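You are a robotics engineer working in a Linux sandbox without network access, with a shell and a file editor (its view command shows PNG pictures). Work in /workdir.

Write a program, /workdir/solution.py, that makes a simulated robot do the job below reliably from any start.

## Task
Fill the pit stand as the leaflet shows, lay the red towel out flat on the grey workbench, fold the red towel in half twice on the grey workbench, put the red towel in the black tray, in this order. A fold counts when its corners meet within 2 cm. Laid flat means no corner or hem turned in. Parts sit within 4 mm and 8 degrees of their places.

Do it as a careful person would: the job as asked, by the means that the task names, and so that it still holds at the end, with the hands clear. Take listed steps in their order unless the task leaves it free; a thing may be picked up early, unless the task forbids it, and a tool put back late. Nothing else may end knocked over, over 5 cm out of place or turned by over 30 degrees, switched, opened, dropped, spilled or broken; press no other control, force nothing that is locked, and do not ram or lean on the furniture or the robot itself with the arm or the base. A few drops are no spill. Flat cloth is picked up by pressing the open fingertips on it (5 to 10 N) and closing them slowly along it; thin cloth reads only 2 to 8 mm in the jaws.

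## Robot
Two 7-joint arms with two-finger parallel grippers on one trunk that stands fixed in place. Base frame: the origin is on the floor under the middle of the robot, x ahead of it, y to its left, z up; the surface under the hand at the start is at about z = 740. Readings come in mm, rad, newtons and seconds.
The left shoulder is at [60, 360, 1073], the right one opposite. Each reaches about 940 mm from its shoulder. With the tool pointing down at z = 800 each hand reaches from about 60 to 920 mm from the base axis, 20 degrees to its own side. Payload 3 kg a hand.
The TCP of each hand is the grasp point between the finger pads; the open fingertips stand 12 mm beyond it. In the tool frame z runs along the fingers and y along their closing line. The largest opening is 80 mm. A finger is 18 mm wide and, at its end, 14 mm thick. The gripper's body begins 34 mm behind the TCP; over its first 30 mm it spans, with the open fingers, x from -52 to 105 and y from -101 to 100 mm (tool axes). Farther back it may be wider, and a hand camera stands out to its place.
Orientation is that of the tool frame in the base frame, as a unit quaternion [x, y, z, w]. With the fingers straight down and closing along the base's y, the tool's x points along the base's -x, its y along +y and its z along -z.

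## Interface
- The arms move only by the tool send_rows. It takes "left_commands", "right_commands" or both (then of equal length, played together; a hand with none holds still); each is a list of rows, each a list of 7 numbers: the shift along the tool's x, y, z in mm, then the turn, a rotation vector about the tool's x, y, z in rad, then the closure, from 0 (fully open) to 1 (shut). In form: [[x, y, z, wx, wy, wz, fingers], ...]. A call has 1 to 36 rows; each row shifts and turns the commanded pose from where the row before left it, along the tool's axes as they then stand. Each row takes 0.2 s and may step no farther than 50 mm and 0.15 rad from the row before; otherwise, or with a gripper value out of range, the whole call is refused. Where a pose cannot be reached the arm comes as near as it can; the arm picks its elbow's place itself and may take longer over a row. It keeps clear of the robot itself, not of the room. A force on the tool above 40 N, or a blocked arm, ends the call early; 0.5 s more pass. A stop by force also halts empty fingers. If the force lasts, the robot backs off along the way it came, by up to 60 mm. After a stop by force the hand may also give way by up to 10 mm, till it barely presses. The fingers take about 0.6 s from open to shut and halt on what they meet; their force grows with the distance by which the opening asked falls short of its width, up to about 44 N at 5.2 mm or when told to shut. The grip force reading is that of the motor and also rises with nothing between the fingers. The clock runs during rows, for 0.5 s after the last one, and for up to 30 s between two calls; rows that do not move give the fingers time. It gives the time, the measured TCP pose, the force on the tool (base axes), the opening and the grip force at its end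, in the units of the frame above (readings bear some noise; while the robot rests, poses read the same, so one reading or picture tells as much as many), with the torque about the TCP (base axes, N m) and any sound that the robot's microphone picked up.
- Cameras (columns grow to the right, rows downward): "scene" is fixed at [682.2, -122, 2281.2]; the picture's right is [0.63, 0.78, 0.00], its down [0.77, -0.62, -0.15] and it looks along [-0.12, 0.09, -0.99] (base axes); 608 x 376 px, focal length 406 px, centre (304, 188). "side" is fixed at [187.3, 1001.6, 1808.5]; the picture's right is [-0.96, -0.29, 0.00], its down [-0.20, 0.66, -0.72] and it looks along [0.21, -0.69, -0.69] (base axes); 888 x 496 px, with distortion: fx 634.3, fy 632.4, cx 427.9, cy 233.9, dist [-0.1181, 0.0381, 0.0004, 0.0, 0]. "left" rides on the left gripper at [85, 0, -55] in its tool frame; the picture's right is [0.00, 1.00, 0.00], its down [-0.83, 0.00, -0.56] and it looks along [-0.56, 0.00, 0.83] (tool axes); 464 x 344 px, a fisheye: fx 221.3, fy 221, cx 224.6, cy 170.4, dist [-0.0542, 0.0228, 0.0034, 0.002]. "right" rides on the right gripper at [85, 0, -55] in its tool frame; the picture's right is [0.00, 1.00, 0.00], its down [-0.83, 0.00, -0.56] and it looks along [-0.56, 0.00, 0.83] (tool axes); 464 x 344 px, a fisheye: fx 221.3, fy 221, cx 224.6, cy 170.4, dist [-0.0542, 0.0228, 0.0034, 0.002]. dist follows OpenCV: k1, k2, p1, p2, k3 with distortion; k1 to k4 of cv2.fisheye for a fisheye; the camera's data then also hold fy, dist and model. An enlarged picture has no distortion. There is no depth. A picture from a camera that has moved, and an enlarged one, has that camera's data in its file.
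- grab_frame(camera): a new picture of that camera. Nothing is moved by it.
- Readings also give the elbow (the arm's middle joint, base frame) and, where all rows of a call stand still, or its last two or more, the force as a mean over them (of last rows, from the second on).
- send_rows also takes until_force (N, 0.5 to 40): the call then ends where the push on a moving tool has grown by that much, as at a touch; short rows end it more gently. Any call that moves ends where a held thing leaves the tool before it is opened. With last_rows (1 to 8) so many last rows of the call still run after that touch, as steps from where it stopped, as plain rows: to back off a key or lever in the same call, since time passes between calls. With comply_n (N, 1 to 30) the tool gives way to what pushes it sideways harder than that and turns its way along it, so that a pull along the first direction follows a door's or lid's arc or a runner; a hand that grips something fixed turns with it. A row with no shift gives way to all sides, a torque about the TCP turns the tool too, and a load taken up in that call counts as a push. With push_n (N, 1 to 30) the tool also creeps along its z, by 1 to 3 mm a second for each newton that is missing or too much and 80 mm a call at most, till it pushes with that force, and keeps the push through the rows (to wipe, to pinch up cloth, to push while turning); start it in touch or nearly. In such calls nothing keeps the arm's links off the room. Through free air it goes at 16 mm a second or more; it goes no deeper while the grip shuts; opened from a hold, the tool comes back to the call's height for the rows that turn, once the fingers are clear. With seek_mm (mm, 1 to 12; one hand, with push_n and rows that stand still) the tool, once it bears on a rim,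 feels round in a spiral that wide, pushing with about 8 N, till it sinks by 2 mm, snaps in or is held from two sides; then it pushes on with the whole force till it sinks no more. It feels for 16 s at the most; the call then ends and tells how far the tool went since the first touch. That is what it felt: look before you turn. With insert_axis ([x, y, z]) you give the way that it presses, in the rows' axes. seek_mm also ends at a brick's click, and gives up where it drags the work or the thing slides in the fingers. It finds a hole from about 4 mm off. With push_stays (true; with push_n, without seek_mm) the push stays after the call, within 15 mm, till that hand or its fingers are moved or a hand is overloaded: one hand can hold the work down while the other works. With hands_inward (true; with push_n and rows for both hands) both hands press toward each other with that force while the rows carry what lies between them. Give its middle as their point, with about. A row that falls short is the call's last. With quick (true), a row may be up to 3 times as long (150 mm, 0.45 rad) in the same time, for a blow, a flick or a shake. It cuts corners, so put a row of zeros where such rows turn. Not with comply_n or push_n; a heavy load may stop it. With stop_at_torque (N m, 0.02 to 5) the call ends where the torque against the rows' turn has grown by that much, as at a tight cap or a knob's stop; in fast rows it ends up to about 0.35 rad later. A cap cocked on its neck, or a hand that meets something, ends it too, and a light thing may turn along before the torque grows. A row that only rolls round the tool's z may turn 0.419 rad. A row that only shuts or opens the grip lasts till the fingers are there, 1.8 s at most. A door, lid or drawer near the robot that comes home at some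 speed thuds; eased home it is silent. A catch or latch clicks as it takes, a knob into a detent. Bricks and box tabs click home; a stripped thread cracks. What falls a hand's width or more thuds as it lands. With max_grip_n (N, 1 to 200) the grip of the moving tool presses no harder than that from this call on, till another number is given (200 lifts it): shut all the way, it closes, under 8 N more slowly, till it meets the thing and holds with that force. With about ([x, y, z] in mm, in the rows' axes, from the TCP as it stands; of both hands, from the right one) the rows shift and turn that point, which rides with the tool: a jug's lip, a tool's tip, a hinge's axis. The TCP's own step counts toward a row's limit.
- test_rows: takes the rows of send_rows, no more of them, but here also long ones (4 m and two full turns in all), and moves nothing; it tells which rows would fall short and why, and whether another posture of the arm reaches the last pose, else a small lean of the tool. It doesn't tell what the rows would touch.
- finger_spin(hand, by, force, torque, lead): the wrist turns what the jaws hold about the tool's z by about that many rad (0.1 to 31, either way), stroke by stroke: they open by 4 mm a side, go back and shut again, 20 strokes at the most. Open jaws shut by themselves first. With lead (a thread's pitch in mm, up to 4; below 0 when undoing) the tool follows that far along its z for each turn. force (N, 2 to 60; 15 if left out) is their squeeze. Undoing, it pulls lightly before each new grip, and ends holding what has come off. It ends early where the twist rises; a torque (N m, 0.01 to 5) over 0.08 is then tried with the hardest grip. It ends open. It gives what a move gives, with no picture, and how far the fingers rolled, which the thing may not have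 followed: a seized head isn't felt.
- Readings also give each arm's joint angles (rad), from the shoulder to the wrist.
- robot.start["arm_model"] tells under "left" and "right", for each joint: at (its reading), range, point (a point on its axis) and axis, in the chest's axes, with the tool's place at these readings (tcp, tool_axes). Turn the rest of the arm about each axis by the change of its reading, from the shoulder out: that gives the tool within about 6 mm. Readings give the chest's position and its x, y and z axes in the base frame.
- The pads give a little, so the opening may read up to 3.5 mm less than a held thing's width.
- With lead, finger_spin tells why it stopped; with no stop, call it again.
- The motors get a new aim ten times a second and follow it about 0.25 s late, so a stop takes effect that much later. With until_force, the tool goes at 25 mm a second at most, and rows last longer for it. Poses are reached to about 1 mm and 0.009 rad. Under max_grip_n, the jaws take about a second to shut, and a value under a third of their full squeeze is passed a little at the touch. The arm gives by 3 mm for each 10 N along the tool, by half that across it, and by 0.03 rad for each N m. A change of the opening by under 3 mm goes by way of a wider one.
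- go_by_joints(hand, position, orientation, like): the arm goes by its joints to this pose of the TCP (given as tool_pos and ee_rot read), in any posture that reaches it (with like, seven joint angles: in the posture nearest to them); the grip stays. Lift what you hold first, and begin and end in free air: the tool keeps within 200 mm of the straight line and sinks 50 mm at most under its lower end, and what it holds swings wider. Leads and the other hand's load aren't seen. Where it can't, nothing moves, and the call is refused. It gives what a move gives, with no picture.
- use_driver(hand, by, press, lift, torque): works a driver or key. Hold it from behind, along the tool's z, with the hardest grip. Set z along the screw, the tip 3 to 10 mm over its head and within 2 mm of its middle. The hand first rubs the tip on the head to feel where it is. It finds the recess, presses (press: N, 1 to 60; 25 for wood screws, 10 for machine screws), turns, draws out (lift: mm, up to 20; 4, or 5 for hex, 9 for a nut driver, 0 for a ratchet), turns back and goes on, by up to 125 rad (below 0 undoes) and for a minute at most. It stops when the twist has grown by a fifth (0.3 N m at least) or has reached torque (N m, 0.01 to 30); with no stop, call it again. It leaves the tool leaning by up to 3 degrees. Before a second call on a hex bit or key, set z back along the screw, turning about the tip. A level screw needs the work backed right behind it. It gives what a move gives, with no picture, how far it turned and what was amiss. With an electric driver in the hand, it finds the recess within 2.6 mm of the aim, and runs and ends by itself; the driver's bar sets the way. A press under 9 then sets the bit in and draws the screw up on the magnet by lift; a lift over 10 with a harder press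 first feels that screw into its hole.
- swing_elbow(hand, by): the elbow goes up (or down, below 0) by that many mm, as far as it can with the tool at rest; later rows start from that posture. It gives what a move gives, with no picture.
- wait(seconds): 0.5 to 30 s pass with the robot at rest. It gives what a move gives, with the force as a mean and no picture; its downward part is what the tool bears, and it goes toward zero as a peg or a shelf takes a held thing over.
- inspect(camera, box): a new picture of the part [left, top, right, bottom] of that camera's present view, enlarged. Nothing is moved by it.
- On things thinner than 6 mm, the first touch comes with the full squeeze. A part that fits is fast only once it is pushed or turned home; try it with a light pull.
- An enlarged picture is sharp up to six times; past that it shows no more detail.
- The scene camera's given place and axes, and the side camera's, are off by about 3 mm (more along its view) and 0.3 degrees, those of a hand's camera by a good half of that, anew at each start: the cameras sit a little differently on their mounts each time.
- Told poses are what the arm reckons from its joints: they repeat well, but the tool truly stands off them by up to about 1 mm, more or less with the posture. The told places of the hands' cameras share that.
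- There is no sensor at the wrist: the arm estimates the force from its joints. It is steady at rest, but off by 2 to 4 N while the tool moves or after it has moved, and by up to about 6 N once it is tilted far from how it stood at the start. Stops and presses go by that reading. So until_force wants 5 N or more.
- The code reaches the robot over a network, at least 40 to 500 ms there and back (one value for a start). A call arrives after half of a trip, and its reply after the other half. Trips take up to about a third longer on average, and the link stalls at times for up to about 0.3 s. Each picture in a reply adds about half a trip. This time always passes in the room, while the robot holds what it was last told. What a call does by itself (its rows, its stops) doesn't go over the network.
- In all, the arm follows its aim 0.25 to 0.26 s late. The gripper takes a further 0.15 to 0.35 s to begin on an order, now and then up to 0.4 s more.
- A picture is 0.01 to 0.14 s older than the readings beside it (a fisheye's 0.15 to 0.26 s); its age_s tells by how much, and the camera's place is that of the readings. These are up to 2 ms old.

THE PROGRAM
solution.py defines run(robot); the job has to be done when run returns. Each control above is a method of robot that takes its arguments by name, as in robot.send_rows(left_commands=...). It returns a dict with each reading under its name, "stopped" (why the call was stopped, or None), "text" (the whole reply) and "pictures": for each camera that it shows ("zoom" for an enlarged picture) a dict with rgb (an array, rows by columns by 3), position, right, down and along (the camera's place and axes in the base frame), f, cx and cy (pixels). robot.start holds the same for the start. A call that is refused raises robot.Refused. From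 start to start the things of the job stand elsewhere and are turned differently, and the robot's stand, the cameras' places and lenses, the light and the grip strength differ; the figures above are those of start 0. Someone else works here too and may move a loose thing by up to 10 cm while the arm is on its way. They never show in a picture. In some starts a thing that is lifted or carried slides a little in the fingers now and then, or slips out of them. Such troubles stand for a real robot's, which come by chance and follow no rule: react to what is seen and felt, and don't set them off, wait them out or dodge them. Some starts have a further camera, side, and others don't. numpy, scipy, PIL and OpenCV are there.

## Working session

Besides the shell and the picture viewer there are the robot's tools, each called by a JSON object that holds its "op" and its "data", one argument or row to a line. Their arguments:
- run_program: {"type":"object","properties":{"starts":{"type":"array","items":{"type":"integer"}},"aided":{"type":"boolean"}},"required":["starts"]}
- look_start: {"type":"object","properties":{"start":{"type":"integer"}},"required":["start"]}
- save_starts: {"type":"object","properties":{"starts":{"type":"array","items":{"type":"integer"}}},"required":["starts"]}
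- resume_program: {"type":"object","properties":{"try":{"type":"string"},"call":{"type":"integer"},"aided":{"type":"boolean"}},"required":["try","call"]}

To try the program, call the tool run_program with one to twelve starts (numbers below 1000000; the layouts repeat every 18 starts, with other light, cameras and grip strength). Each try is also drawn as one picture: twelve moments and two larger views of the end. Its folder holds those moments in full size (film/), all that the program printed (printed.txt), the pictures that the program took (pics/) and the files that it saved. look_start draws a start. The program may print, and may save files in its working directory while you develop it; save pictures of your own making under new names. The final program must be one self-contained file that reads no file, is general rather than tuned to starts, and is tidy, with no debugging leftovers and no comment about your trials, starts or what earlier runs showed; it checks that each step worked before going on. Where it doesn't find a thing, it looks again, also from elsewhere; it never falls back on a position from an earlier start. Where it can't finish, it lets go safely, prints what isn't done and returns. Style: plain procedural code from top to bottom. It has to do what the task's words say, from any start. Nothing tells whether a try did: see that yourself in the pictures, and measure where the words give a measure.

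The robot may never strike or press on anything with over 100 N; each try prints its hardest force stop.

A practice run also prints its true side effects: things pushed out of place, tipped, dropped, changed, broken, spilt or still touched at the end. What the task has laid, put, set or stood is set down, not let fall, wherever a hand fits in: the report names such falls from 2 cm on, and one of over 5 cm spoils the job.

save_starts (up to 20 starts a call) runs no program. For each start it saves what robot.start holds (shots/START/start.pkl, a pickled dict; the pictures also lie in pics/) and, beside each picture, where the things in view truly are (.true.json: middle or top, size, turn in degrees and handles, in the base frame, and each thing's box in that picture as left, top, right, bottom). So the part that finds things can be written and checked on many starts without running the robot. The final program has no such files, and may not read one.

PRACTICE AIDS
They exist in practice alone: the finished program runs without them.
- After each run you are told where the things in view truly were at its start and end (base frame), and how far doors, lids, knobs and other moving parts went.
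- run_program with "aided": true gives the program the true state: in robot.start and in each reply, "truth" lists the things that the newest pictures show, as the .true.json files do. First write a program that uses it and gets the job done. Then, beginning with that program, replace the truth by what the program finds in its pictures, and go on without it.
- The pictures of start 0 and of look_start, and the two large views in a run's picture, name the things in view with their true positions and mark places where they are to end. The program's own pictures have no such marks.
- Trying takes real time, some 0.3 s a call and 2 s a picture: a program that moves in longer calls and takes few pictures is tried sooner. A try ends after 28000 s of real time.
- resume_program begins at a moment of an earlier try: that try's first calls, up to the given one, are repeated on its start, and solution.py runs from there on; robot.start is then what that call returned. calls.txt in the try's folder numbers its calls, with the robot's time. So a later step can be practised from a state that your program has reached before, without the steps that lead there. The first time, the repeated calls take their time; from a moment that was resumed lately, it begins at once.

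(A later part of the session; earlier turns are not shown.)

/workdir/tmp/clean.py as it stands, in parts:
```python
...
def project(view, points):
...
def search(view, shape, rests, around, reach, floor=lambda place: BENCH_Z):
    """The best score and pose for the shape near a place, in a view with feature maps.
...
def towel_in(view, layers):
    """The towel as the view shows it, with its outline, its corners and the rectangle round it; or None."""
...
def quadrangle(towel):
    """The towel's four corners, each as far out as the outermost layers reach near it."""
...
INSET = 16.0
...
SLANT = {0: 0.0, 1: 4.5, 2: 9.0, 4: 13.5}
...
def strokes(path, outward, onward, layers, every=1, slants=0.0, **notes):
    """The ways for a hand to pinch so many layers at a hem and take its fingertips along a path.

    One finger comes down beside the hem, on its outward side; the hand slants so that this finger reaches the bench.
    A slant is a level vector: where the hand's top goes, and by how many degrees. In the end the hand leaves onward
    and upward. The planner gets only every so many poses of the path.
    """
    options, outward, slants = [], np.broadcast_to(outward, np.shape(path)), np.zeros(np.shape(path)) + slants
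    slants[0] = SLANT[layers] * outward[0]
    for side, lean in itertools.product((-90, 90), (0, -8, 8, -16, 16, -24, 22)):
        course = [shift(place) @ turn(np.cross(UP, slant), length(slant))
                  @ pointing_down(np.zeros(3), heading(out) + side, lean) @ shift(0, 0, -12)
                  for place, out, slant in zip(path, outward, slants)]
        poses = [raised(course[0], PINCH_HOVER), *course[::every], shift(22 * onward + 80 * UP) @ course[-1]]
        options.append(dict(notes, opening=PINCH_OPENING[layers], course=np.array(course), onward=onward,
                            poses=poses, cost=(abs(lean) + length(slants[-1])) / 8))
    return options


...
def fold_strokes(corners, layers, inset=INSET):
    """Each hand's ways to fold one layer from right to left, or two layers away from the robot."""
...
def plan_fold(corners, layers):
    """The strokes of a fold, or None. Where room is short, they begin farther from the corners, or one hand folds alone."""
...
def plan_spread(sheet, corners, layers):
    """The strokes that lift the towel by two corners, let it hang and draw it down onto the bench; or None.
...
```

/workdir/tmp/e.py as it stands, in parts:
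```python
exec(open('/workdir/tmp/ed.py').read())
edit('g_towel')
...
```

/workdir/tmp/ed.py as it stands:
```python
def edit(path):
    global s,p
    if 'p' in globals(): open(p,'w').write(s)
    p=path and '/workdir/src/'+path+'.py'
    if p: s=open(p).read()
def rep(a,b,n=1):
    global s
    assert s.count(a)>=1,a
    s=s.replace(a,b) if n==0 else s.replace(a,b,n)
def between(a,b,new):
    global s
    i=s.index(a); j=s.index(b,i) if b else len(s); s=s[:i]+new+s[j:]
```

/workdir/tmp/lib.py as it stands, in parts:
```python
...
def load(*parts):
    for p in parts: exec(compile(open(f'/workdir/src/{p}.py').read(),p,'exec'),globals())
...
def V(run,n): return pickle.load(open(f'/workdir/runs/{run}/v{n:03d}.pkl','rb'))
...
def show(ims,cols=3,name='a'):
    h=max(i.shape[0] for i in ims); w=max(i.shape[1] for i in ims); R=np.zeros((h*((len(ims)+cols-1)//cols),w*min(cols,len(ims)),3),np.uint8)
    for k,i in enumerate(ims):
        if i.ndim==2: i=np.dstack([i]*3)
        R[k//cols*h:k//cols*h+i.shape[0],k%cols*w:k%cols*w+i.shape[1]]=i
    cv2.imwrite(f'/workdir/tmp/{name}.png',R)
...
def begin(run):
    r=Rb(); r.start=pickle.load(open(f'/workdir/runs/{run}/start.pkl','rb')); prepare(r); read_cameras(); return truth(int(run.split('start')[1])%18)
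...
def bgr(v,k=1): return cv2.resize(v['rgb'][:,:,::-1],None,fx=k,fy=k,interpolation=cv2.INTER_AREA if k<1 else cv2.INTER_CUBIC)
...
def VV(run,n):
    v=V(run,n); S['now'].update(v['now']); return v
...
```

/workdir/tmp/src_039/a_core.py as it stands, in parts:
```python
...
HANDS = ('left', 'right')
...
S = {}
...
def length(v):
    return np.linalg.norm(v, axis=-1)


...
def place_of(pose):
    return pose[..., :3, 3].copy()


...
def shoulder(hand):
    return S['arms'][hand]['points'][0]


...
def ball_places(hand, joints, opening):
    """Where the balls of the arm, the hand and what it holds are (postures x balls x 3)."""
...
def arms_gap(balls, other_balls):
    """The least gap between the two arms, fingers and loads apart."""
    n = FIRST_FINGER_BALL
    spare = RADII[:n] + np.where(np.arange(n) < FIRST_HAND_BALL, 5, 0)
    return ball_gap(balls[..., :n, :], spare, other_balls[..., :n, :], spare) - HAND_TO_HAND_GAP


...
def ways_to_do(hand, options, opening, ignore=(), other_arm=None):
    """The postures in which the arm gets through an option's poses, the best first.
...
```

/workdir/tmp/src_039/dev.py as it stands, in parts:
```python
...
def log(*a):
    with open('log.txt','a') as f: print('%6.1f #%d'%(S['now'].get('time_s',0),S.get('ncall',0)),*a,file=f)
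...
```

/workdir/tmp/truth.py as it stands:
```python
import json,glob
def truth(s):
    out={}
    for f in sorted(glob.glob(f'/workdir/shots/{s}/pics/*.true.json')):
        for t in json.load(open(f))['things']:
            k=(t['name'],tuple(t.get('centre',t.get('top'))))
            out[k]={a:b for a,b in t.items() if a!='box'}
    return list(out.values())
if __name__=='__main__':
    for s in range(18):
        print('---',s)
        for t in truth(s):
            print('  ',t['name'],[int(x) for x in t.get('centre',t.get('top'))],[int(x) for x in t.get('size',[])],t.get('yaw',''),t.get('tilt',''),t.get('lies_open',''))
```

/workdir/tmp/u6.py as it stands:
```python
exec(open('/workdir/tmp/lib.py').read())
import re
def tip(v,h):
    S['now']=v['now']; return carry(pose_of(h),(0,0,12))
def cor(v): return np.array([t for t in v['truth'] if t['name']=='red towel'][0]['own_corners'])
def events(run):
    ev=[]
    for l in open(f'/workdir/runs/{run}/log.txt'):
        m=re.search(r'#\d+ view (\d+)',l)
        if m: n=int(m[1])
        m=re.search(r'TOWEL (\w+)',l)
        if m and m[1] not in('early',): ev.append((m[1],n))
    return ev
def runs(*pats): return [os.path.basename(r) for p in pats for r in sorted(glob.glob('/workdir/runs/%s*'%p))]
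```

```bash
cd /workdir && export OMP_NUM_THREADS=1; grep -h " sheet " runs/040_*/log.txt | cut -c1-150; python3 tmp/sv.py 200 7 040_159:850:2810
```

```text
 631.6 #355 sheet (30, 12) 0 [-170.  -90.    5.] -8 aside 80.0 room 55 hand 47
 568.0 #324 sheet (30, 12) 0 [-220. -120.    5.] 0 aside 190.0 room 43 hand 29
 673.0 #370 sheet (30, 12) 0 [-160. -140.    5.] 0 aside 150.0 room 102 hand 38
 628.2 #336 sheet (30, 12) 0 [-200. -160.    5.] 8 aside 110.0 room 43 hand 24
 707.8 #375 sheet (30, 12) 0 [-220.  -80.    5.] 0 aside 50.0 room 43 hand 35
 696.7 #374 sheet (30, 12) 0 [-210. -120.    5.] 0 aside 150.0 room 53 hand 38
 870.7 #464 sheet (2, 2) 8 [-200. -160.    5.] -16 aside 210.0 room 27 hand 3
 675.0 #424 sheet (30, 12) 7 [-220. -120.    5.] 0 aside 120.0 room 43 hand 17
 624.2 #331 sheet (30, 12) 0 [-220. -120.    5.] 0 aside 90.0 room 43 hand 37
 628.6 #341 sheet (30, 12) 0 [-190. -140.    5.] 0 aside 80.0 room 73 hand 48
 612.1 #345 sheet (30, 12) 0 [-200. -130.    5.] 0 aside 150.0 room 63 hand 36
```

View /workdir/tmp/a.png

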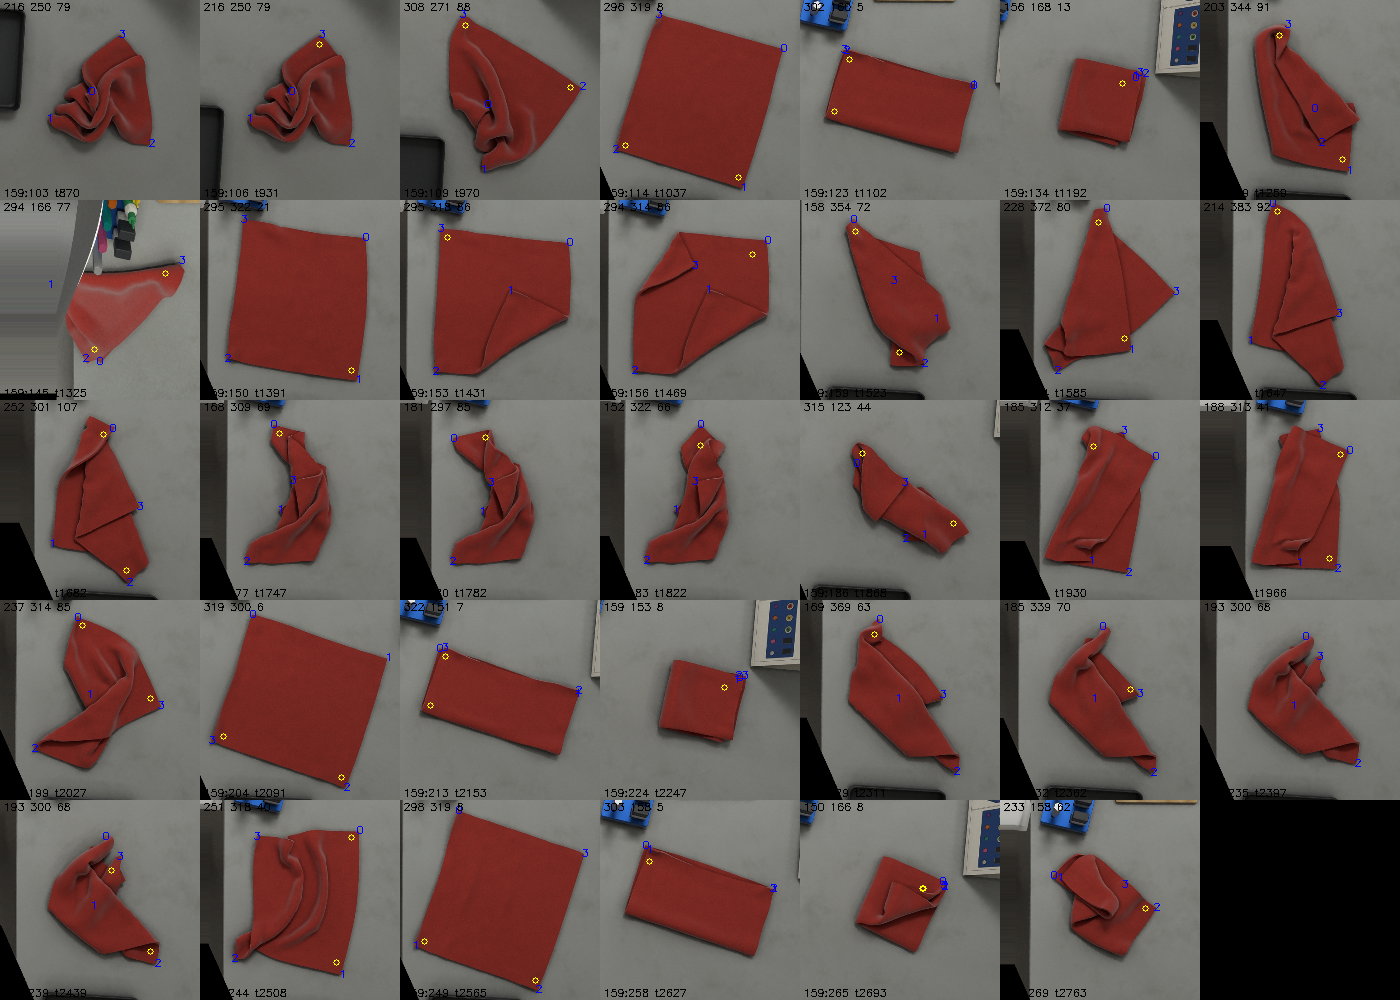

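```bash
cd /workdir && export OMP_NUM_THREADS=1; python3 tmp/sv.py 200 7 040_156:720:1180 040_161:700:1330 039_138:640:880 039_145:500:680; cp tmp/a.png tmp/b.png; cat > tmp/z4.py <<'E'
exec(open('/workdir/tmp/lib.py').read())
ims=[]
for r,n in (('040_start152',84),('040_start152',85),('040_start152',95),('040_start161',85),('040_start161',91)):
    v=V(r,n); im=bgr(v); ims.append(cv2.resize(im,None,fx=400/max(im.shape),fy=400/max(im.shape)))
v=V('040_start152',96); c=project(v,np.array([450,420,750.])); ims.append(cv2.getRectSubPix(bgr(v),(400,400),tuple(map(float,c))))
show(ims,3)
E
python3 tmp/z4.py; tmp/lg 040_start161 1190 1290 | cut -c1-200 | grep -v "share\|corner " | head -30
```

```text
156 1204.4 #732 pinched [('right', (90, -8), (771.2), 0.0)]
156 1214.0 #734 pinched [('right', (90, -8), (769.4), 4.2)]
156 1228.0 #738 STEP
157 1231.7 #749 TOWEL seen 0.38 top 788.0 [[305, -97, 743], [545, -196, 743], [533, -345, 755], [468, -192, 743]] [ 77. 149. 166. 189. 260. 337.]
157 1231.7 #749 size [375.4 142.2] short 47
157 1231.7 #749 drag ['right'] [ 7.8 31.5 10. ]
159 1251.5 #755 pinched [('right', (90, 0), (761.3), 3.4)]
159 1266.8 #759 STEP
160 1271.3 #770 TOWEL seen 0.39 top 776.0 [[316, -66, 743], [472, -203, 742], [681, -271, 748], [455, -187, 743]] [ 23. 184. 208. 220. 241. 419.]
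160 1271.3 #770 size [418.9 139.2] short 61
```

View /workdir/tmp/b.png

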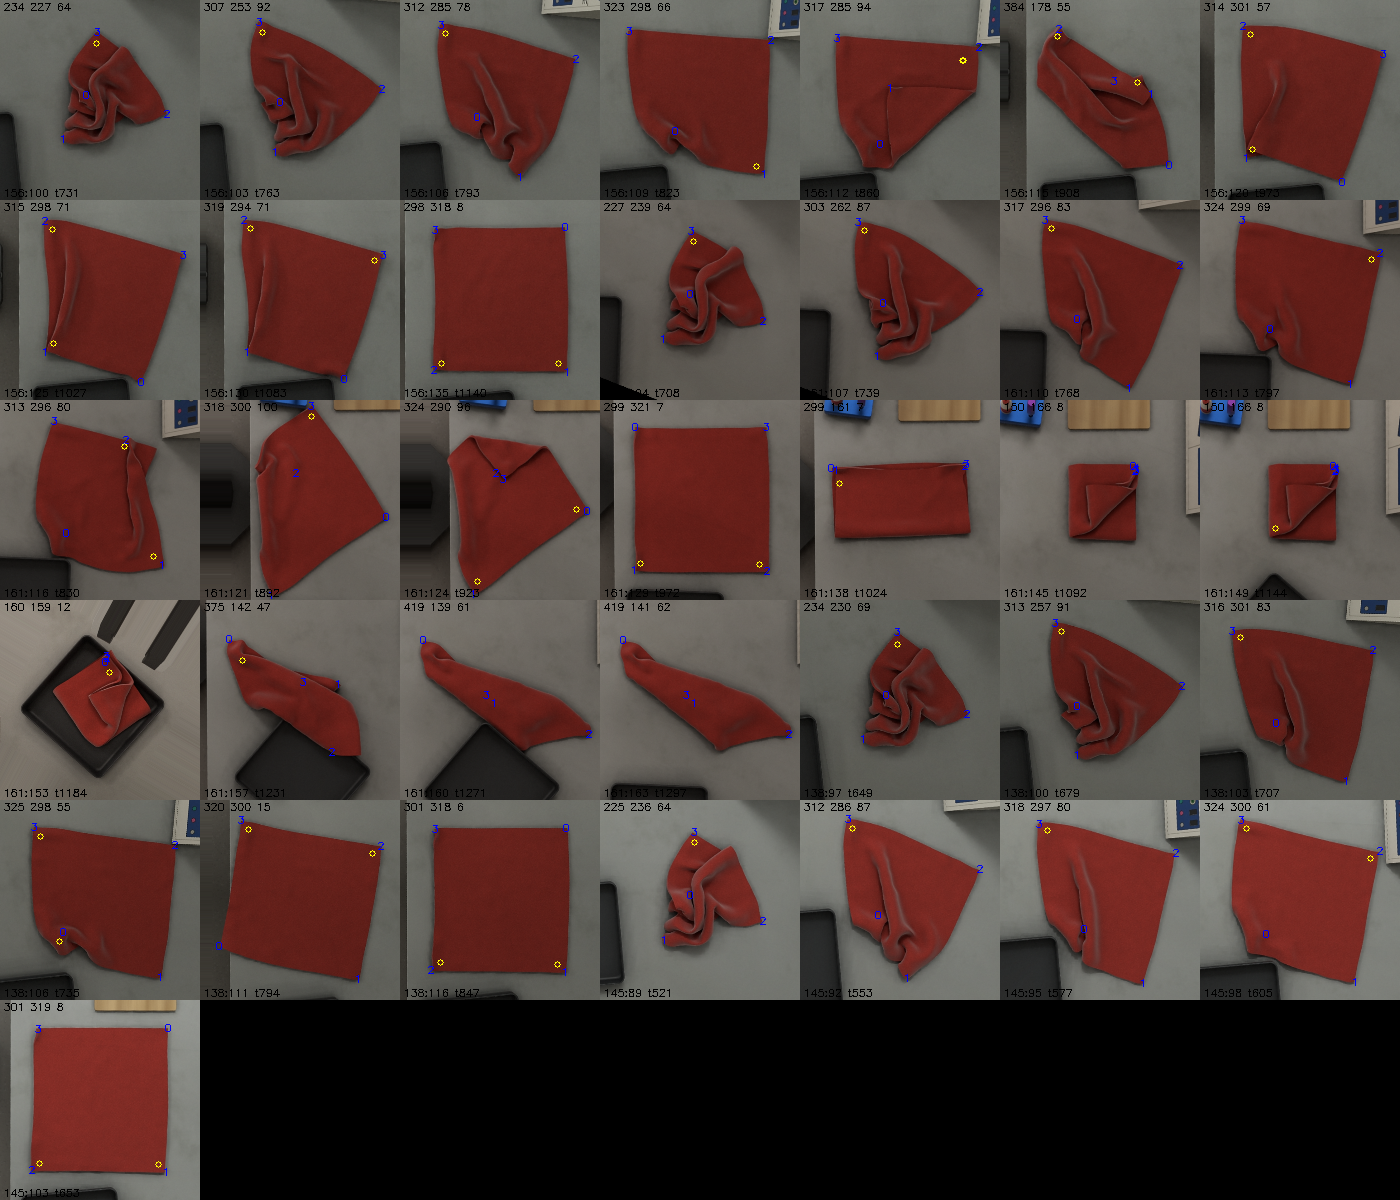

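View /workdir/tmp/a.png

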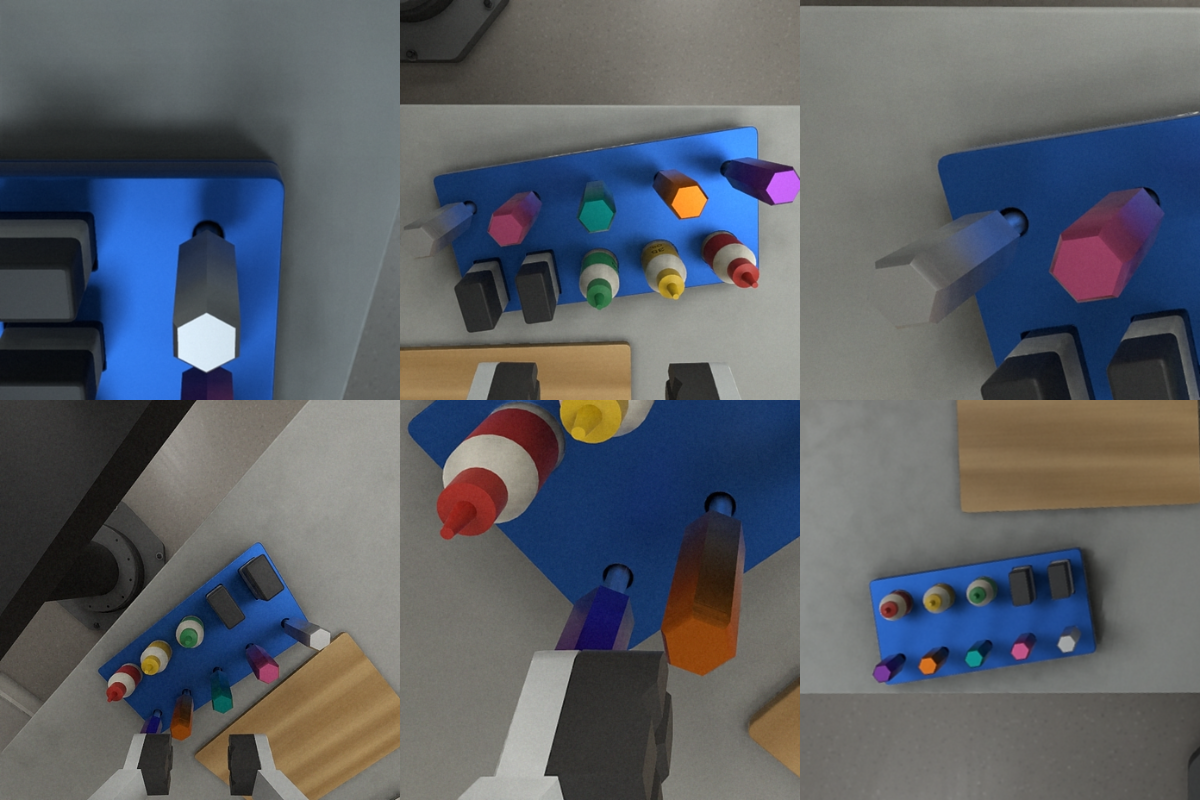

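```bash
cd /workdir && export OMP_NUM_THREADS=1; sed -n '/^def best_pair/,/^def call/p' src/a_core.py | head -40; cat > tmp/zl.py <<'E'
exec(open('/workdir/tmp/lib.py').read()); load('f_cloth','g_towel'); import re
def state(r,t):
    r=r.replace('_','_start'); begin(r)
    L=[l for l in open(f'runs/{r}/log.txt')]; k=[i for i,l in enumerate(L) if 'TOWEL seen' in l and float(l.split()[0])>=t][0]
    n=[int(re.search(r'#(\d+)',l).group(1)) for l in L[:k] if 'STEP' in l][-1]; vn=[int(l.split()[3]) for l in L[:k] if ' view ' in l][-1]
    S.update(pickle.load(open(f'runs/{r}/S{n}.pkl','rb'))); S['towel']=towel_in(VV(r,vn),2**(S['folds'] or 0)); return S['towel']
E
cat > tmp/z5.py <<'E'
exec(open('/workdir/tmp/zl.py').read())
ps=plan_strokes
def plan_strokes(options,ignore=()):
    for h,o in options.items():
        f=lambda a,b:sorted({w['lean'] for w in ways_to_do(h,[dict(x,poses=x['poses'][a:b]) for x in o],44.0)})
        g=lambda l:' '.join('%d:%s'%(s,','.join(str(b) for a,b in l if a==s)) for s in (-90,90))
        print('    ',h,'begin',g(f(0,2)),'| rest',g(f(2,99)),'| all',g(f(0,99)))
    p=ps(options,ignore); print('    ->',bool(p)); return p
for r,t in (('040_161',739),('040_161',768),('040_156',763),('040_156',793),('039_145',553),('039_146',740),('040_159',1391)):
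    tw=state(r,t); cs=sorted(tw['corners'],key=lambda c:c['doubt'])[:2]; cs.sort(key=lambda c:-c['place'][1])
    print(r,t,[(c['place'][:2].round(),round(c['doubt'],1)) for c in cs],'reach %.0f %.0f'%tuple(length((c['place']-shoulder(h))[:2]) for c,h in zip(cs,HANDS)),'sheet',place_of(S['sheet']))
    plan_spread(S['sheet'],dict(zip(HANDS,cs)),1)
for r,t in (('040_161',1024),('040_159',2627)):
    tw=state(r,t); print(r,t,quadrangle(tw)[:,:2].round().tolist(),place_of(S['sheet']),place_of(S['poses']['leaflet'])); plan_fold(quadrangle(tw),2)
E
python3 tmp/z5.py
```

```text
def best_pair(options, opening, ignore=()):
    """The best way for both arms to get through their poses together, or None."""
    ways = {h: ways_to_do(h, options[h], opening, ignore)[:60] for h in HANDS}
    if not all(ways.values()):
        return None
    balls = {h: np.array([ball_places(h, w['joints'], opening) for w in ways[h]], np.float32) for h in HANDS}
    right_costs = np.array([w['cost'] for w in ways['right']])
    best = None
    for left, left_balls in zip(ways['left'], balls['left']):
        if best and left['cost'] + right_costs[0] + gap_cost(np.inf) >= best['cost']:
            break
        gap = arms_gap(balls['right'], left_balls).min(1)
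        cost = np.where(gap > 0, left['cost'] + right_costs + gap_cost(gap), np.inf)
        if cost.min() < (best['cost'] if best else np.inf):
            best = {'cost': cost.min(), 'left': left, 'right': ways['right'][cost.argmin()]}
    return best


# ---------------------------------------------------------------- moving

def pose_of(hand):
    pose = shift(S['now'][hand + '_tool_pos'])
    pose[:3, :3] = Rotation.from_quat(S['now'][hand + '_ee_rot']).as_matrix()
    return pose


def joints_of(hand):
    return np.array(S['now'][hand + '_joint angles'])


def width_of(hand):
    return S['now'][hand + '_width']


def call(control, **arguments):
040_161 739 [(array([ 562., -192.]), np.float64(0.4)), (array([ 831., -343.]), np.float64(0.6))] reach 746 771 sheet [ 444.93 -177.34  745.  ]
     left begin -90:-24,-16,-8,0,8 90:-8,0,8,16,22 | rest -90:-16,-8,0,8,16,22 90:-24,-16,-8,0,8,16,22 | all -90: 90:-8,0,8,16,22
     right begin -90:-24,-16,-8,0,8 90:-8,0,8,16,22 | rest -90:-24,-16,22 90:-24 | all -90:-24,-16,-8,0,8 90:-8,0,8,16,22
    -> False
040_161 768 [(array([ 499., -141.]), np.float64(-0.6)), (array([ 797., -239.]), np.float64(0.3))] reach 666 746 sheet [ 444.93 -177.34  745.  ]
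     left begin -90:-24,-16,-8,0,8,16,22 90:-24,-16,-8,0,8,16,22 | rest -90:-16,-8,0,8,16,22 90:-24,-16,-8,0,8,16,22 | all -90: 90:-24,-16,-8,0,8,16,22
     right begin -90:-24,-16,-8,0,8,16 90:-16,-8,0,8,16,22 | rest -90:-24,-16,22 90:-24 | all -90:-24,-16,-8,0,8,16 90:-16,-8,0,8,16,22
    -> False
040_156 763 [(array([673., -54.]), np.float64(0.1)), (array([ 943., -201.]), np.float64(0.7))] reach 740 897 sheet [554.74 -78.27 745.  ]
     left begin -90:-24,-16,-8,0,8 90:-8,0,8,16,22 | rest -90:-24,-16,-8,0,8,16,22 90:-16,-8,0,8,16,22 | all -90: 90:-8,0,8,16,22
     right begin -90: 90: | rest -90:-24,-16,-8,0,8,16,22 90:-24,-16,-8,0,8,16,22 | all -90: 90:
    -> False
040_156 793 [(array([593., -20.]), np.float64(-0.9)), (array([890., -95.]), np.float64(0.6))] reach 655 872 sheet [554.74 -78.27 745.  ]
     left begin -90:-24,-16,-8,0,8,16,22 90:-24,-16,-8,0,8,16,22 | rest -90:-24,-16,-8,0,8,16,22 90:-16,-8,0,8,16,22 | all -90: 90:-16,-8,0,8,16,22
     right begin -90: 90: | rest -90:-24,-16,-8,0,8,16,22 90:-24,-16,-8,0,8,16,22 | all -90: 90:
    -> False
039_145 553 [(array([ 617., -123.]), np.float64(0.0)), (array([ 905., -233.]), np.float64(0.4))] reach 737 855 sheet [ 544.69 -127.04  745.  ]
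     left begin -90:-24,-16,-8,0,8 90:-8,0,8,16,22 | rest -90:-24,-16,-8,0,8 90:-8,0,8,16,22 | all -90: 90:-8,0,8,16,22
     right begin -90:-24 90:22 | rest -90:-24,-16,-8,0,8,16,22 90:-24,-16,-8,0,8,16,22 | all -90:-24 90:22
    -> False
039_146 740 [(array([566., -24.]), np.float64(-0.6)), (array([ 863., -117.]), np.float64(0.8))] reach 635 839 sheet [552.25 -49.3  745.  ]
     left begin -90:-24,-16,-8,0,8,16,22 90:-24,-16,-8,0,8,16,22 | rest -90:-24,-16,-8,0,8,16,22 90:-24,-16,-8,0,8,16,22 | all -90: 90:-24,-16,-8,0,8,16,22
     right begin -90:-24,-16 90:16,22 | rest -90:-24,-16,-8,0,8,16,22 90:-24,-16,-8,0,8,16,22 | all -90:-24,-16 90:16,22
    -> True
040_159 1391 [(array([331., -19.]), np.float64(0.3)), (array([ 579., -373.]), np.float64(0.6))] reach 466 519 sheet [ 468.33 -222.26  745.  ]
     left begin -90:-24,-16,-8 90:0,8,16,22 | rest -90:16,22 90:-24,-16 | all -90: 90:
     right begin -90:-24,-16,-8,0,8,16,22 90:-24,-16,-8,0,8,16,22 | rest -90:-24 90: | all -90:-24,-16,-8,0 90:0,8,16,22
    -> False
040_161 1024 [[297.0, -35.0], [304.0, -186.0], [598.0, -176.0], [589.0, -25.0]] [ 444.93 -177.34  745.  ] [701.43  93.93 740.  ]
     left begin -90:-24,-16,-8,0,8,16,22 90:-24,-16,-8,0,8,16,22 | rest -90:-24,-16,-8,0,8,16,22 90:-24,-16,-8,0,8,16,22 | all -90:-24,-16,-8,0,8,16,22 90:-24,-16,8,16,22
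     right begin -90:0,8,16,22 90:-24,-16,-8,0 | rest -90:-24,-16,-8,0,8,16,22 90:-24,-16,-8,0,8,16,22 | all -90:0,8 90:-24,-16,-8,0
    -> False
     left begin -90:-24,-16,-8,0,8,16,22 90:-24,-16,-8,0,8,16,22 | rest -90:-24,-16,-8,0,8,16,22 90:-24,-16,-8,0,8,16,22 | all -90:-24,-16,-8,0,8,16,22 90:-24,-16,-8,0,8,16,22
    -> True
     right begin -90:-24,-16,0,8,16,22 90:-24,-16,-8,0,8,16,22 | rest -90:-24,-16,-8,0,8,16,22 90:-24,-16,-8,0,8,16,22 | all -90:-24,-16,16,22 90:-24,-16,-8,0,8,16,22
    -> True
040_159 2627 [[374.0, -41.0], [328.0, -186.0], [609.0, -280.0], [654.0, -136.0]] [ 468.33 -222.26  745.  ] [727.8   98.98 740.  ]
     left begin -90:-24,-16,-8,0,8,16,22 90:-16,-8,0,8,16,22 | rest -90:-16,-8,0,8,16,22 90:-24,-16,-8,0,8,16 | all -90:-16,-8,0,8,16,22 90:-16,-8,0,8,16
     right begin -90:-16,-8,0,8,16,22 90:-24,-16,-8,0,8,16 | rest -90:-24,-16,-8,0,8,16,22 90:-24,-16,-8,0,8,16,22 | all -90:-8,0 90:-24,-16,-8,0,8
    -> False
     left begin -90:-24,-16,-8,0,8,16,22 90:-24,-16,-8,0,8,16,22 | rest -90:-8,0,8,16,22 90:-24,-16,-8,0,8 | all -90:-8,0,8,16,22 90:-24,-16,-8,0,8
    -> True
     right begin -90:-24,-16,-8,0,8,16,22 90:-24,-16,-8,0,8,16,22 | rest -90:-24,-16,-8,0,8,16,22 90:-24,-16,-8,0,8,16,22 | all -90:-24,-16,8,16,22 90:-24,-16,-8,0,8,16,22
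    -> True
```

```bash
cd /workdir && export OMP_NUM_THREADS=1; sed -n '/^# ---.*arm/,/^def gap_cost/p' src/a_core.py | grep -v '^$' | sed -n '1,45p;/^def ball_places/,$p'; cat > tmp/z6.py <<'E'
exec(open('/workdir/tmp/zl.py').read())
def plan_strokes(options,ignore=()):
    ways={h:ways_to_do(h,options[h],44.0) for h in HANDS}
    if not all(ways.values()): print('  none'); return
    balls={h:np.array([ball_places(h,w['joints'],44.0) for w in ways[h]],np.float32) for h in HANDS}
    G=np.array([arms_gap(balls['right'],b) for b in balls['left']]); i,j=np.unravel_index(G.min(2).argmax(),G.shape[:2])
    print('  ',G.shape,i,j,ways['left'][i]['lean'],ways['right'][j]['lean'],G[i,j].round().astype(int).tolist())
for r,t in (('040_161',739),('040_161',768),('039_145',553),('039_145',577)):
    tw=state(r,t); cs=sorted(tw['corners'],key=lambda c:c['doubt'])[:2]; cs.sort(key=lambda c:-c['place'][1])
    print(r,t); plan_spread(S['sheet'],dict(zip(HANDS,cs)),1)
for r,t in (('040_161',1024),('040_159',2627),('040_159',1102),('040_150',850)):
    tw=state(r,t); print(r,t,tw['size'])
    for ins in (16,12,8): plan_strokes(fold_strokes(quadrangle(tw),2,ins))
E
python3 tmp/z6.py
```

```text
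# ---------------------------------------------------------------- the arms' kinematics
# Balls that cover the right arm when it stands straight up: link, place from the shoulder, radius.
ARM_BALLS = np.array([
    (0, 0, 0, -270, 85), (1, 0, 0, -170, 64), (1, 0, -25, -90, 62), (1, 0, -70, 0, 62),
    (2, 0, 70, 0, 62), (2, 0, 0, 0, 62), (2, 0, 35, 80, 62), (2, 0, 0, 160, 62),
    (3, 0, 0, 230, 60), (3, 82, 60, 316, 55), (4, 82, 0, 316, 55), (4, 82, -60, 316, 55),
    (4, 30, -25, 375, 56), (5, 0, 0, 455, 60), (5, 0, 40, 520, 50), (5, 0, 75, 575, 40),
    (5, 0, 88, 635, 42), (5, 0, 82, 700, 52), (5, 0, 35, 700, 52), (6, 0, -5, 700, 52),
    (6, -45, 0, 700, 52), (6, -88, 0, 660, 50), (6, -88, 0, 715, 50), (7, -88, 0, 770, 48)], float)
# Balls that cover the hand and its camera, and one finger at zero opening: place from the TCP, radius.
HAND_BALLS = np.array(
    [(-58, 0, -122, 32), (-28, 0, -60, 24), (86, 0, -58, 22), (55, 0, -78, 15)]
    + [(0, y, -55, 23) for y in (-82, -55, -28, 0, 28, 55, 82)]
    + [(0, y, -78, 28) for y in (-75, -38, 0, 38, 75)], float)
FINGER_BALLS = np.array([(0, 15, -28, 12), (0, 11, -12, 11), (0, 6, 4, 9)], float)
FIRST_HAND_BALL = len(ARM_BALLS)
FIRST_FINGER_BALL = FIRST_HAND_BALL + len(HAND_BALLS)
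LOAD_BALLS = 3
RADII = np.concatenate([ARM_BALLS[:, 4], HAND_BALLS[:, 3], FINGER_BALLS[:, 3], FINGER_BALLS[:, 3],
                        [15.0] * LOAD_BALLS])
JOINT_MARGIN = 0.1
STRETCHED_ELBOW = 0.62
FOLDED_ELBOW = 2.88
HAND_TO_HAND_GAP = 6.0
def link_motions(points, axes, angles):
    """How each link is moved when the joints turn by the angles (postures x 7)."""
    motions = [np.tile(np.eye(4), (len(angles), 1, 1))]
    for point, axis, angle in zip(points, axes, angles.T):
        skew = np.cross(np.eye(3), axis)
        step = motions[0].copy()
        step[:, :3, :3] += (np.sin(angle)[:, None, None] * skew
                            + (1 - np.cos(angle))[:, None, None] * (skew @ skew))
        step[:, :3, 3] = point - step[:, :3, :3] @ point
        motions.append(motions[-1] @ step)
    return np.stack(motions, 1)
def read_arm(start, hand):
    """The arm's joints and tool as they stand with all joint angles at zero."""
    told = start['arm_model'][hand]
    chest = np.array(start['chest position'])
    points, axes = chest + told['point'], unit(told['axis'])
    tool = shift(chest + told['tcp'])
    tool[:3, :3] = Rotation.from_matrix(np.array(told['tool_axes']).T).as_matrix()
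    back = link_motions(points, axes, -np.array([told['at']]))[0]
    limits = np.array(told['range']) + [JOINT_MARGIN, -JOINT_MARGIN]
    limits[3, 0] = STRETCHED_ELBOW
def ball_places(hand, joints, opening):
    """Where the balls of the arm, the hand and what it holds are (postures x balls x 3)."""
    arm = S['arms'][hand]
    finger = FINGER_BALLS[:, :3] + [0, opening / 2, 0]
    on_tool = np.vstack([HAND_BALLS[:, :3], finger, finger * [1, -1, 1], S['load'][hand]])
    at_zero = np.vstack([arm['points'][0] + ARM_BALLS[:, 1:4] * [1, -SIDE[hand], 1], carry(arm['tool'], on_tool)])
    links = np.concatenate([ARM_BALLS[:, 0].astype(int), [7] * len(on_tool)])
    motions = link_motions(arm['points'], arm['axes'], joints)[:, links]
    return np.einsum('nkab,kb->nka', motions[..., :3, :3], at_zero) + motions[..., :3, 3]
def set_load(hand, ends=((0, 0, -50), (0, 0, -50))):
    """Tells the planner from where to where, in the tool frame, the held thing reaches."""
    S['load'][hand] = np.linspace(ends[0], ends[1], LOAD_BALLS)
def distance_to(obstacle, points):
    """How far the points are from the named obstacle; below 0 inside it."""
    distances = []
    for pose, half, corner in S['obstacles'][obstacle]:
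        beyond = np.abs((points - pose[:3, 3]) @ pose[:3, :3]) - half + (corner, corner, 0)
        aside = length(np.maximum(beyond[..., :2], 0)) + np.minimum(beyond[..., :2].max(-1), 0) - corner
        beyond = np.stack([aside, beyond[..., 2]], -1)
        distances.append(length(np.maximum(beyond, 0)) + np.minimum(beyond.max(-1), 0))
    return np.min(distances, 0)
def ball_gap(a, radii_a, b, radii_b):
    squares = (a * a).sum(-1)[..., :, None] + (b * b).sum(-1)[..., None, :] - 2 * a @ np.swapaxes(b, -1, -2)
    return (np.sqrt(np.maximum(squares, 0)) - radii_a[:, None] - radii_b).min((-1, -2))
def room_gap(balls, ignore=()):
    """The least gap from the arm to the bench, the known obstacles and its own base."""
    spare = (RADII + np.where(np.arange(len(RADII)) < FIRST_HAND_BALL, 10, 0))[:balls.shape[1]]
    gap = (balls[:, 4:FIRST_FINGER_BALL, 2] - spare[4:FIRST_FINGER_BALL]).min(1) - BENCH_Z
    for name in S['obstacles']:
        if name not in ignore:
            gap = np.minimum(gap, (distance_to(name, balls[:, 7:]) - spare[7:]).min(1))
    return np.minimum(gap, ball_gap(balls[:, :7], RADII[:7], balls[:, 16:], spare[16:]) - 20)
def arms_gap(balls, other_balls):
    """The least gap between the two arms, fingers and loads apart."""
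    n = FIRST_FINGER_BALL
    spare = RADII[:n] + np.where(np.arange(n) < FIRST_HAND_BALL, 5, 0)
    return ball_gap(balls[..., :n, :], spare, other_balls[..., :n, :], spare) - HAND_TO_HAND_GAP
def balls_now(hand):
    return ball_places(hand, joints_of(hand)[None], width_of(hand))
def gap_cost(gap):
040_161 739
   (43, 16, 19) 38 15 (90, 22) (-90, -24) [-3, 0, 3, 6, 7, 34, 56, 71, 84, 98, 98, 98, 98, 98, 100, 103, 103, 103, 99]
040_161 768
   (78, 20, 19) 71 15 (90, 22) (-90, -24) [5, 10, 14, 19, 9, 25, 56, 71, 84, 98, 98, 98, 98, 98, 100, 103, 103, 103, 103]
039_145 553
   (52, 8, 19) 28 2 (90, 22) (-90, -24) [-11, -10, -9, -10, -3, 27, 56, 71, 84, 98, 98, 98, 98, 98, 98, 98, 98, 98, 98]
039_145 577
  none
040_161 1024 [298.94 160.58]
   (66, 16, 13) 62 1 (-90, 22) (90, 0) [-11, -11, -11, -11, -15, -18, -19, -19, -19, -17, -16, -16, -15]
   (68, 16, 13) 66 0 (-90, 22) (90, -16) [-24, -24, -24, -24, -24, -23, -23, -23, -22, -22, -22, -22, -22]
   (62, 15, 13) 61 2 (-90, 22) (90, -16) [-18, -18, -18, -18, -18, -17, -17, -17, -16, -16, -16, -16, -16]
040_159 2627 [303.26 158.47]
   (57, 24, 13) 52 10 (-90, 22) (90, 0) [-10, -10, -10, -10, -9, -9, -8, -8, -7, -7, -7, -7, -7]
   (51, 25, 13) 40 23 (-90, 16) (-90, -24) [15, 15, 15, 15, 16, 16, 17, 17, 17, 18, 18, 18, 18]
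   (54, 25, 13) 46 23 (-90, 16) (-90, -24) [22, 22, 22, 22, 22, 23, 23, 24, 24, 24, 24, 24, 24]
040_159 1102 [302.53 160.34]
   (58, 32, 13) 57 29 (-90, 22) (90, 22) [41, 46, 46, 46, 47, 42, 47, 48, 48, 48, 48, 48, 48]
   (51, 30, 13) 39 27 (-90, 16) (90, 22) [38, 39, 39, 39, 39, 38, 40, 40, 41, 41, 41, 41, 41]
   (57, 28, 13) 47 26 (-90, 16) (90, 22) [43, 47, 47, 47, 47, 43, 48, 48, 49, 49, 49, 49, 49]
040_150 850 [153.69 162.24]
   (91, 73, 13) 66 65 (-90, 22) (90, 22) [47, 47, 47, 47, 47, 48, 48, 49, 49, 50, 50, 50, 50]
   (91, 74, 13) 65 64 (-90, 22) (90, 22) [55, 55, 55, 55, 55, 56, 56, 57, 57, 58, 58, 58, 58]
   (88, 75, 13) 65 65 (-90, 22) (90, 22) [63, 63, 63, 63, 63, 64, 64, 65, 65, 66, 66, 66, 66]
```

```bash
cd /workdir && export OMP_NUM_THREADS=1; python3 - <<'E'
exec(open('/workdir/tmp/ed.py').read())
edit('a_core'); rep("opening, ignore)[:60] for h","opening, ignore) for h")
edit('g_towel'); rep("(0, -8, 8, -16, 16, -24, 22)","(0, -8, 8, -16, 16, -24, 22, -32)")
edit(None)
E
python3 - <<'E'
s=open('tmp/z6.py').read()
s=s.replace("(('040_161',1024),('040_159',2627),('040_159',1102),('040_150',850))","(('040_161',1024),('040_161',1520),('040_159',2627))").replace("print('  ',G.shape","print('  ',sorted({w['lean'] for w in ways['right']}),G.shape")
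s=s.replace("tw['size'])","tw['size'],quadrangle(tw)[:2,:2].ravel())")
open('tmp/z6.py','w').write(s)
E
python3 tmp/z6.py; grep -h " sheet " runs/039_start1{39,41,43}/log.txt | cut -c1-150; python3 tmp/sv.py 300 5 040_161:1450:1770
```

```text
040_161 739
   [(-90, -32), (-90, -24), (-90, -16), (-90, -8), (-90, 0), (-90, 8), (90, -8), (90, 0), (90, 8), (90, 16), (90, 22)] (43, 19, 19) 38 17 (90, 22) (-90, -24) [-3, 0, 3, 6, 7, 34, 56, 71, 84, 98, 98, 98, 98, 98, 100, 103, 103, 103, 99]
040_161 768
   [(-90, -24), (-90, -16), (-90, -8), (-90, 0), (-90, 8), (-90, 16), (90, -16), (90, -8), (90, 0), (90, 8), (90, 16), (90, 22)] (78, 20, 19) 71 15 (90, 22) (-90, -24) [5, 10, 14, 19, 9, 25, 56, 71, 84, 98, 98, 98, 98, 98, 100, 103, 103, 103, 103]
039_145 553
   [(-90, -32), (-90, -24), (90, 22)] (52, 14, 19) 28 2 (90, 22) (-90, -24) [-11, -10, -9, -10, -3, 27, 56, 71, 84, 98, 98, 98, 98, 98, 98, 98, 98, 98, 98]
039_145 577
  none
040_161 1024 [298.94 160.58] [ 296.83  -34.83  303.55 -186.35]
   [(-90, 0), (-90, 8), (90, -32), (90, -24), (90, -16), (90, -8), (90, 0)] (73, 23, 13) 69 1 (-90, 22) (90, 0) [-11, -11, -11, -11, -15, -18, -19, -19, -19, -17, -16, -16, -15]
   [(-90, 0), (-90, 8), (90, -32), (90, -24), (90, -16), (90, -8), (90, 0)] (76, 23, 13) 74 0 (-90, 22) (90, -16) [-24, -24, -24, -24, -24, -23, -23, -23, -22, -22, -22, -22, -22]
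   [(-90, 0), (-90, 8), (90, -32), (90, -24), (90, -16), (90, -8), (90, 0)] (70, 21, 13) 69 2 (-90, 22) (90, -16) [-18, -18, -18, -18, -18, -17, -17, -17, -16, -16, -16, -16, -16]
040_161 1520 [301.47 161.6 ] [ 304.49  -31.21  317.02 -185.28]
   [(-90, -8), (-90, 0), (-90, 8), (90, -32), (90, -24), (90, -16), (90, -8), (90, 0), (90, 8)] (79, 26, 13) 75 16 (-90, 22) (90, 8) [8, 5, 3, 1, 2, 2, 3, 3, 4, 6, 7, 7, 8]
   [(-90, -8), (-90, 0), (-90, 8), (90, -32), (90, -24), (90, -16), (90, -8), (90, 0), (90, 8)] (68, 26, 13) 41 18 (90, -16) (90, 8) [-3, -3, -6, -8, -8, -7, -5, -4, -3, -1, 0, 0, 0]
   [(-90, -8), (-90, 0), (-90, 8), (90, -32), (90, -24), (90, -16), (90, -8), (90, 0)] (60, 25, 13) 43 19 (-90, 8) (-90, -8) [-20, -24, -27, -29, -28, -27, -25, -25, -23, -21, -20, -19, -18]
040_159 2627 [303.26 158.47] [ 373.95  -40.82  328.09 -186.05]
   [(-90, -32), (-90, -8), (-90, 0), (90, -32), (90, -24), (90, -16), (90, -8), (90, 0), (90, 8)] (57, 35, 13) 52 31 (-90, 22) (-90, -32) [31, 31, 31, 31, 31, 32, 33, 33, 33, 34, 34, 34, 34]
   [(-90, -32), (-90, -24), (-90, -8), (-90, 0), (90, -32), (90, -24), (90, -16), (90, -8), (90, 0), (90, 8)] (51, 36, 13) 38 27 (-90, 16) (-90, -32) [24, 24, 24, 24, 24, 25, 26, 26, 26, 27, 27, 27, 27]
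   [(-90, -32), (-90, -24), (-90, -8), (-90, 0), (90, -32), (90, -24), (90, -16), (90, -8), (90, 0), (90, 8)] (54, 36, 13) 38 29 (-90, 16) (-90, -32) [31, 31, 31, 31, 32, 32, 33, 33, 33, 34, 34, 34, 34]
 635.3 #378 sheet (30, 12) 0 [-200. -110.    5.] 0 aside 40.0 room 63 hand 38
 690.0 #409 sheet (2, 2) 2 [-200. -120.    5.] 16 aside 190.0 room 26 hand 10
 695.9 #423 sheet (30, 12) 2 [-200. -110.    5.] 8 aside 130.0 room 43 hand 30
```

View /workdir/tmp/a.png

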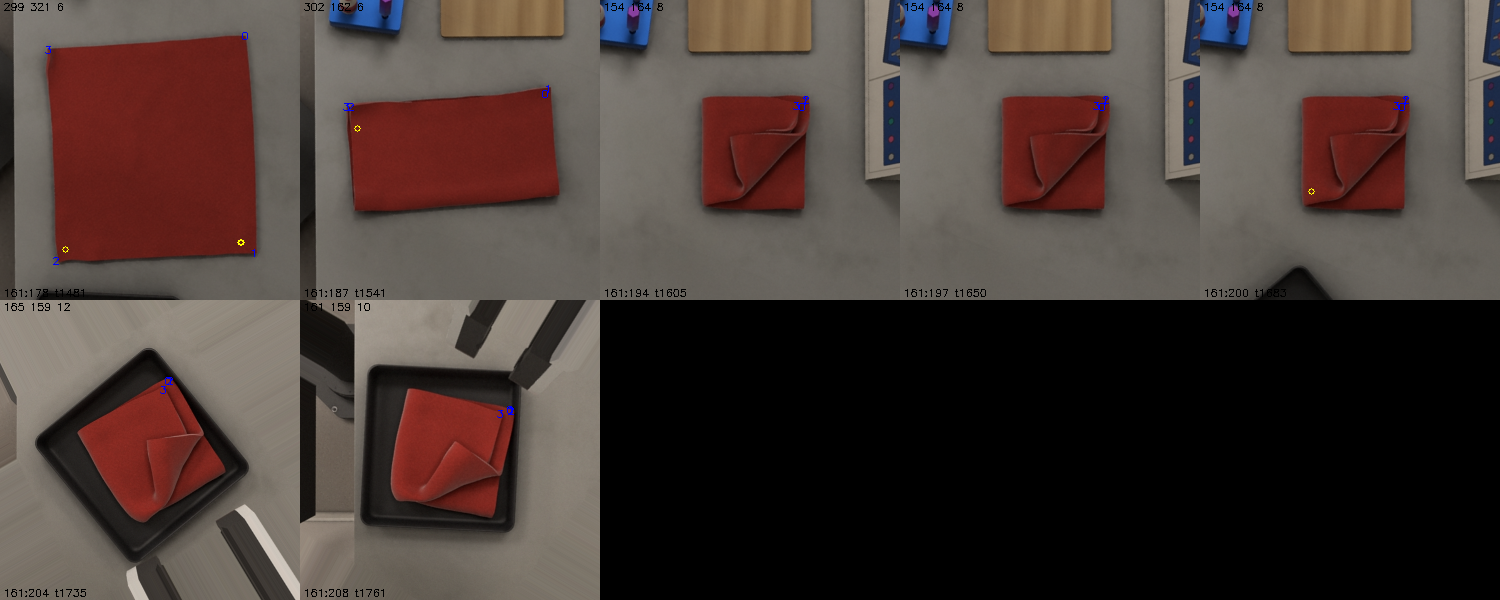

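```bash
cd /workdir && export OMP_NUM_THREADS=1; cat src/x5.py src/x2.py; cat > tmp/z7.py <<'E'
exec(open('/workdir/tmp/zl.py').read())
st=strokes; RS=[9]
def fs(c,layers,inset=INSET):
    o=fold_strokes(c,layers,inset); SLANT[2]=RS[0]; o['right']=fold_strokes(c,layers,inset)['right']; SLANT[2]=9; return o
tw=state('040_161',1024); q=quadrangle(tw); print(S['arms']['right']['high'],S['arms']['right']['low'])
for sl in (9,4.5,0):
    RS[0]=sl; print('slant',sl)
    for dx in (20,10,0,-10):
        print(dx,[(lambda p:p and (p['left']['lean'][1],p['right']['lean'][1]))(plan_strokes(fs(q+(dx,dy,0),2))) for dy in (15,0,-15)])
E
time python3 tmp/z7.py
```

```text
def experiment(plan):
    h=next(iter(plan)); st=plan[h]; on=st['onward']; side=np.cross(UP,on)
    def snap(tag): look(h, carry(shift(st['goal'] - 10 * on), ring(60, 0))); tw(tag)
    for tag,back,w in [('pat',2,0*on),('wipex',14,12*on),('wipey',8,-10*side),('wipez',8,10*side)]:
        tool=shift(-back*on+(PAR['side']-(tag=='wipez')*12)*side)@st['course'][-1]
        move({h:[0.0,raised(tool,45),raised(tool,10)]},pace=15.0)
        lower_to_touch(h,raised(tool,-14),6.0); log('touch',carry(pose_of(h),(0,0,12))[2],force_on(h))
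        p=pose_of(h)
        move({h:3*[0.0]+([shift(w)@p] if w.any() else [])},pace=4.0,push_n=PAR['push'])
        log('pressed',tag,carry(pose_of(h),(0,0,12))[2],force_on(h))
        move({h:[raised(pose_of(h),60),40.0]},pace=15.0); snap(tag)
def experiment(plan):
    st=plan['left']; on=st['onward']; side=np.cross(UP,on)
    def snap(tag): look('left', carry(shift(st['goal'] - 10 * on), ring(60, 0))); tw(tag)
    for tag,back,w in [('pat',2,0*on)]+PAR['redo']*[('wipex',14,12*on),('wipey',8,-10*side),('wipez',8,10*side)]:
        tool=shift(-back*on-(tag=='wipez')*12*side)@st['course'][-1]
        move({'left':[0.0,raised(tool,45),raised(tool,6)]},pace=15.0)
        p=pose_of('left')
        move({'left':6*[0.0]+([shift(w)@p] if w.any() else [])},pace=4.0,push_n=PAR['push'])
        log('pressed',tag,carry(pose_of('left'),(0,0,12))[2],force_on('left'))
        move({'left':[raised(pose_of('left'),60),40.0]},pace=15.0); snap(tag)
def run(robot):
    prepare(robot); read_cameras(); list_parts()
    pickle.dump(robot.start,open('start.pkl','wb'))
    h=int(robot.start['pictures']['scene']['rgb'].sum())
    PAR.update(cap=1000,redo=1,push=[4.0,7.0][h//2%2],path=[((-175,55),(-110,62),(0,50),(56,38),(68,24)),((-175,100),(-110,110),(0,80),(56,42),(68,24))][1])
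    log('PAR',PAR)
    try:
        survey(); look_down_on_stand()
        for p in S['parts'][:5]:
            if centre_of(p)[1]<S['poses']['bench'][1,3]+215: persist(seat_part,free_hands,p)
        begin_with_towel(); persist(tend_towel,set_towel_down); log('DONE')
    except Exception as e: log(traceback.format_exc()); print(repr(e))
[2.76 1.63 2.76 2.94 2.76 3.02 1.98] [-2.76 -1.63 -2.76  0.62 -2.76 -0.48 -3.55]
slant 9
20 [(8, 22), (8, 22), None]
10 [(8, 22), (22, 8), None]
0 [(8, 22), None, None]
-10 [None, None, None]
slant 4.5
20 [(8, 22), (8, 22), (22, 16)]
10 [(8, 22), (22, 16), None]
0 [None, (22, 8), None]
-10 [None, None, None]
slant 0
20 [(8, 22), (16, 16), (16, 16)]
10 [(8, 22), (16, 16), (22, 16)]
0 [None, (22, 16), None]
-10 [(16, 16), None, None]
real	0m25.107s
user	0m24.958s
sys	0m0.140s
```

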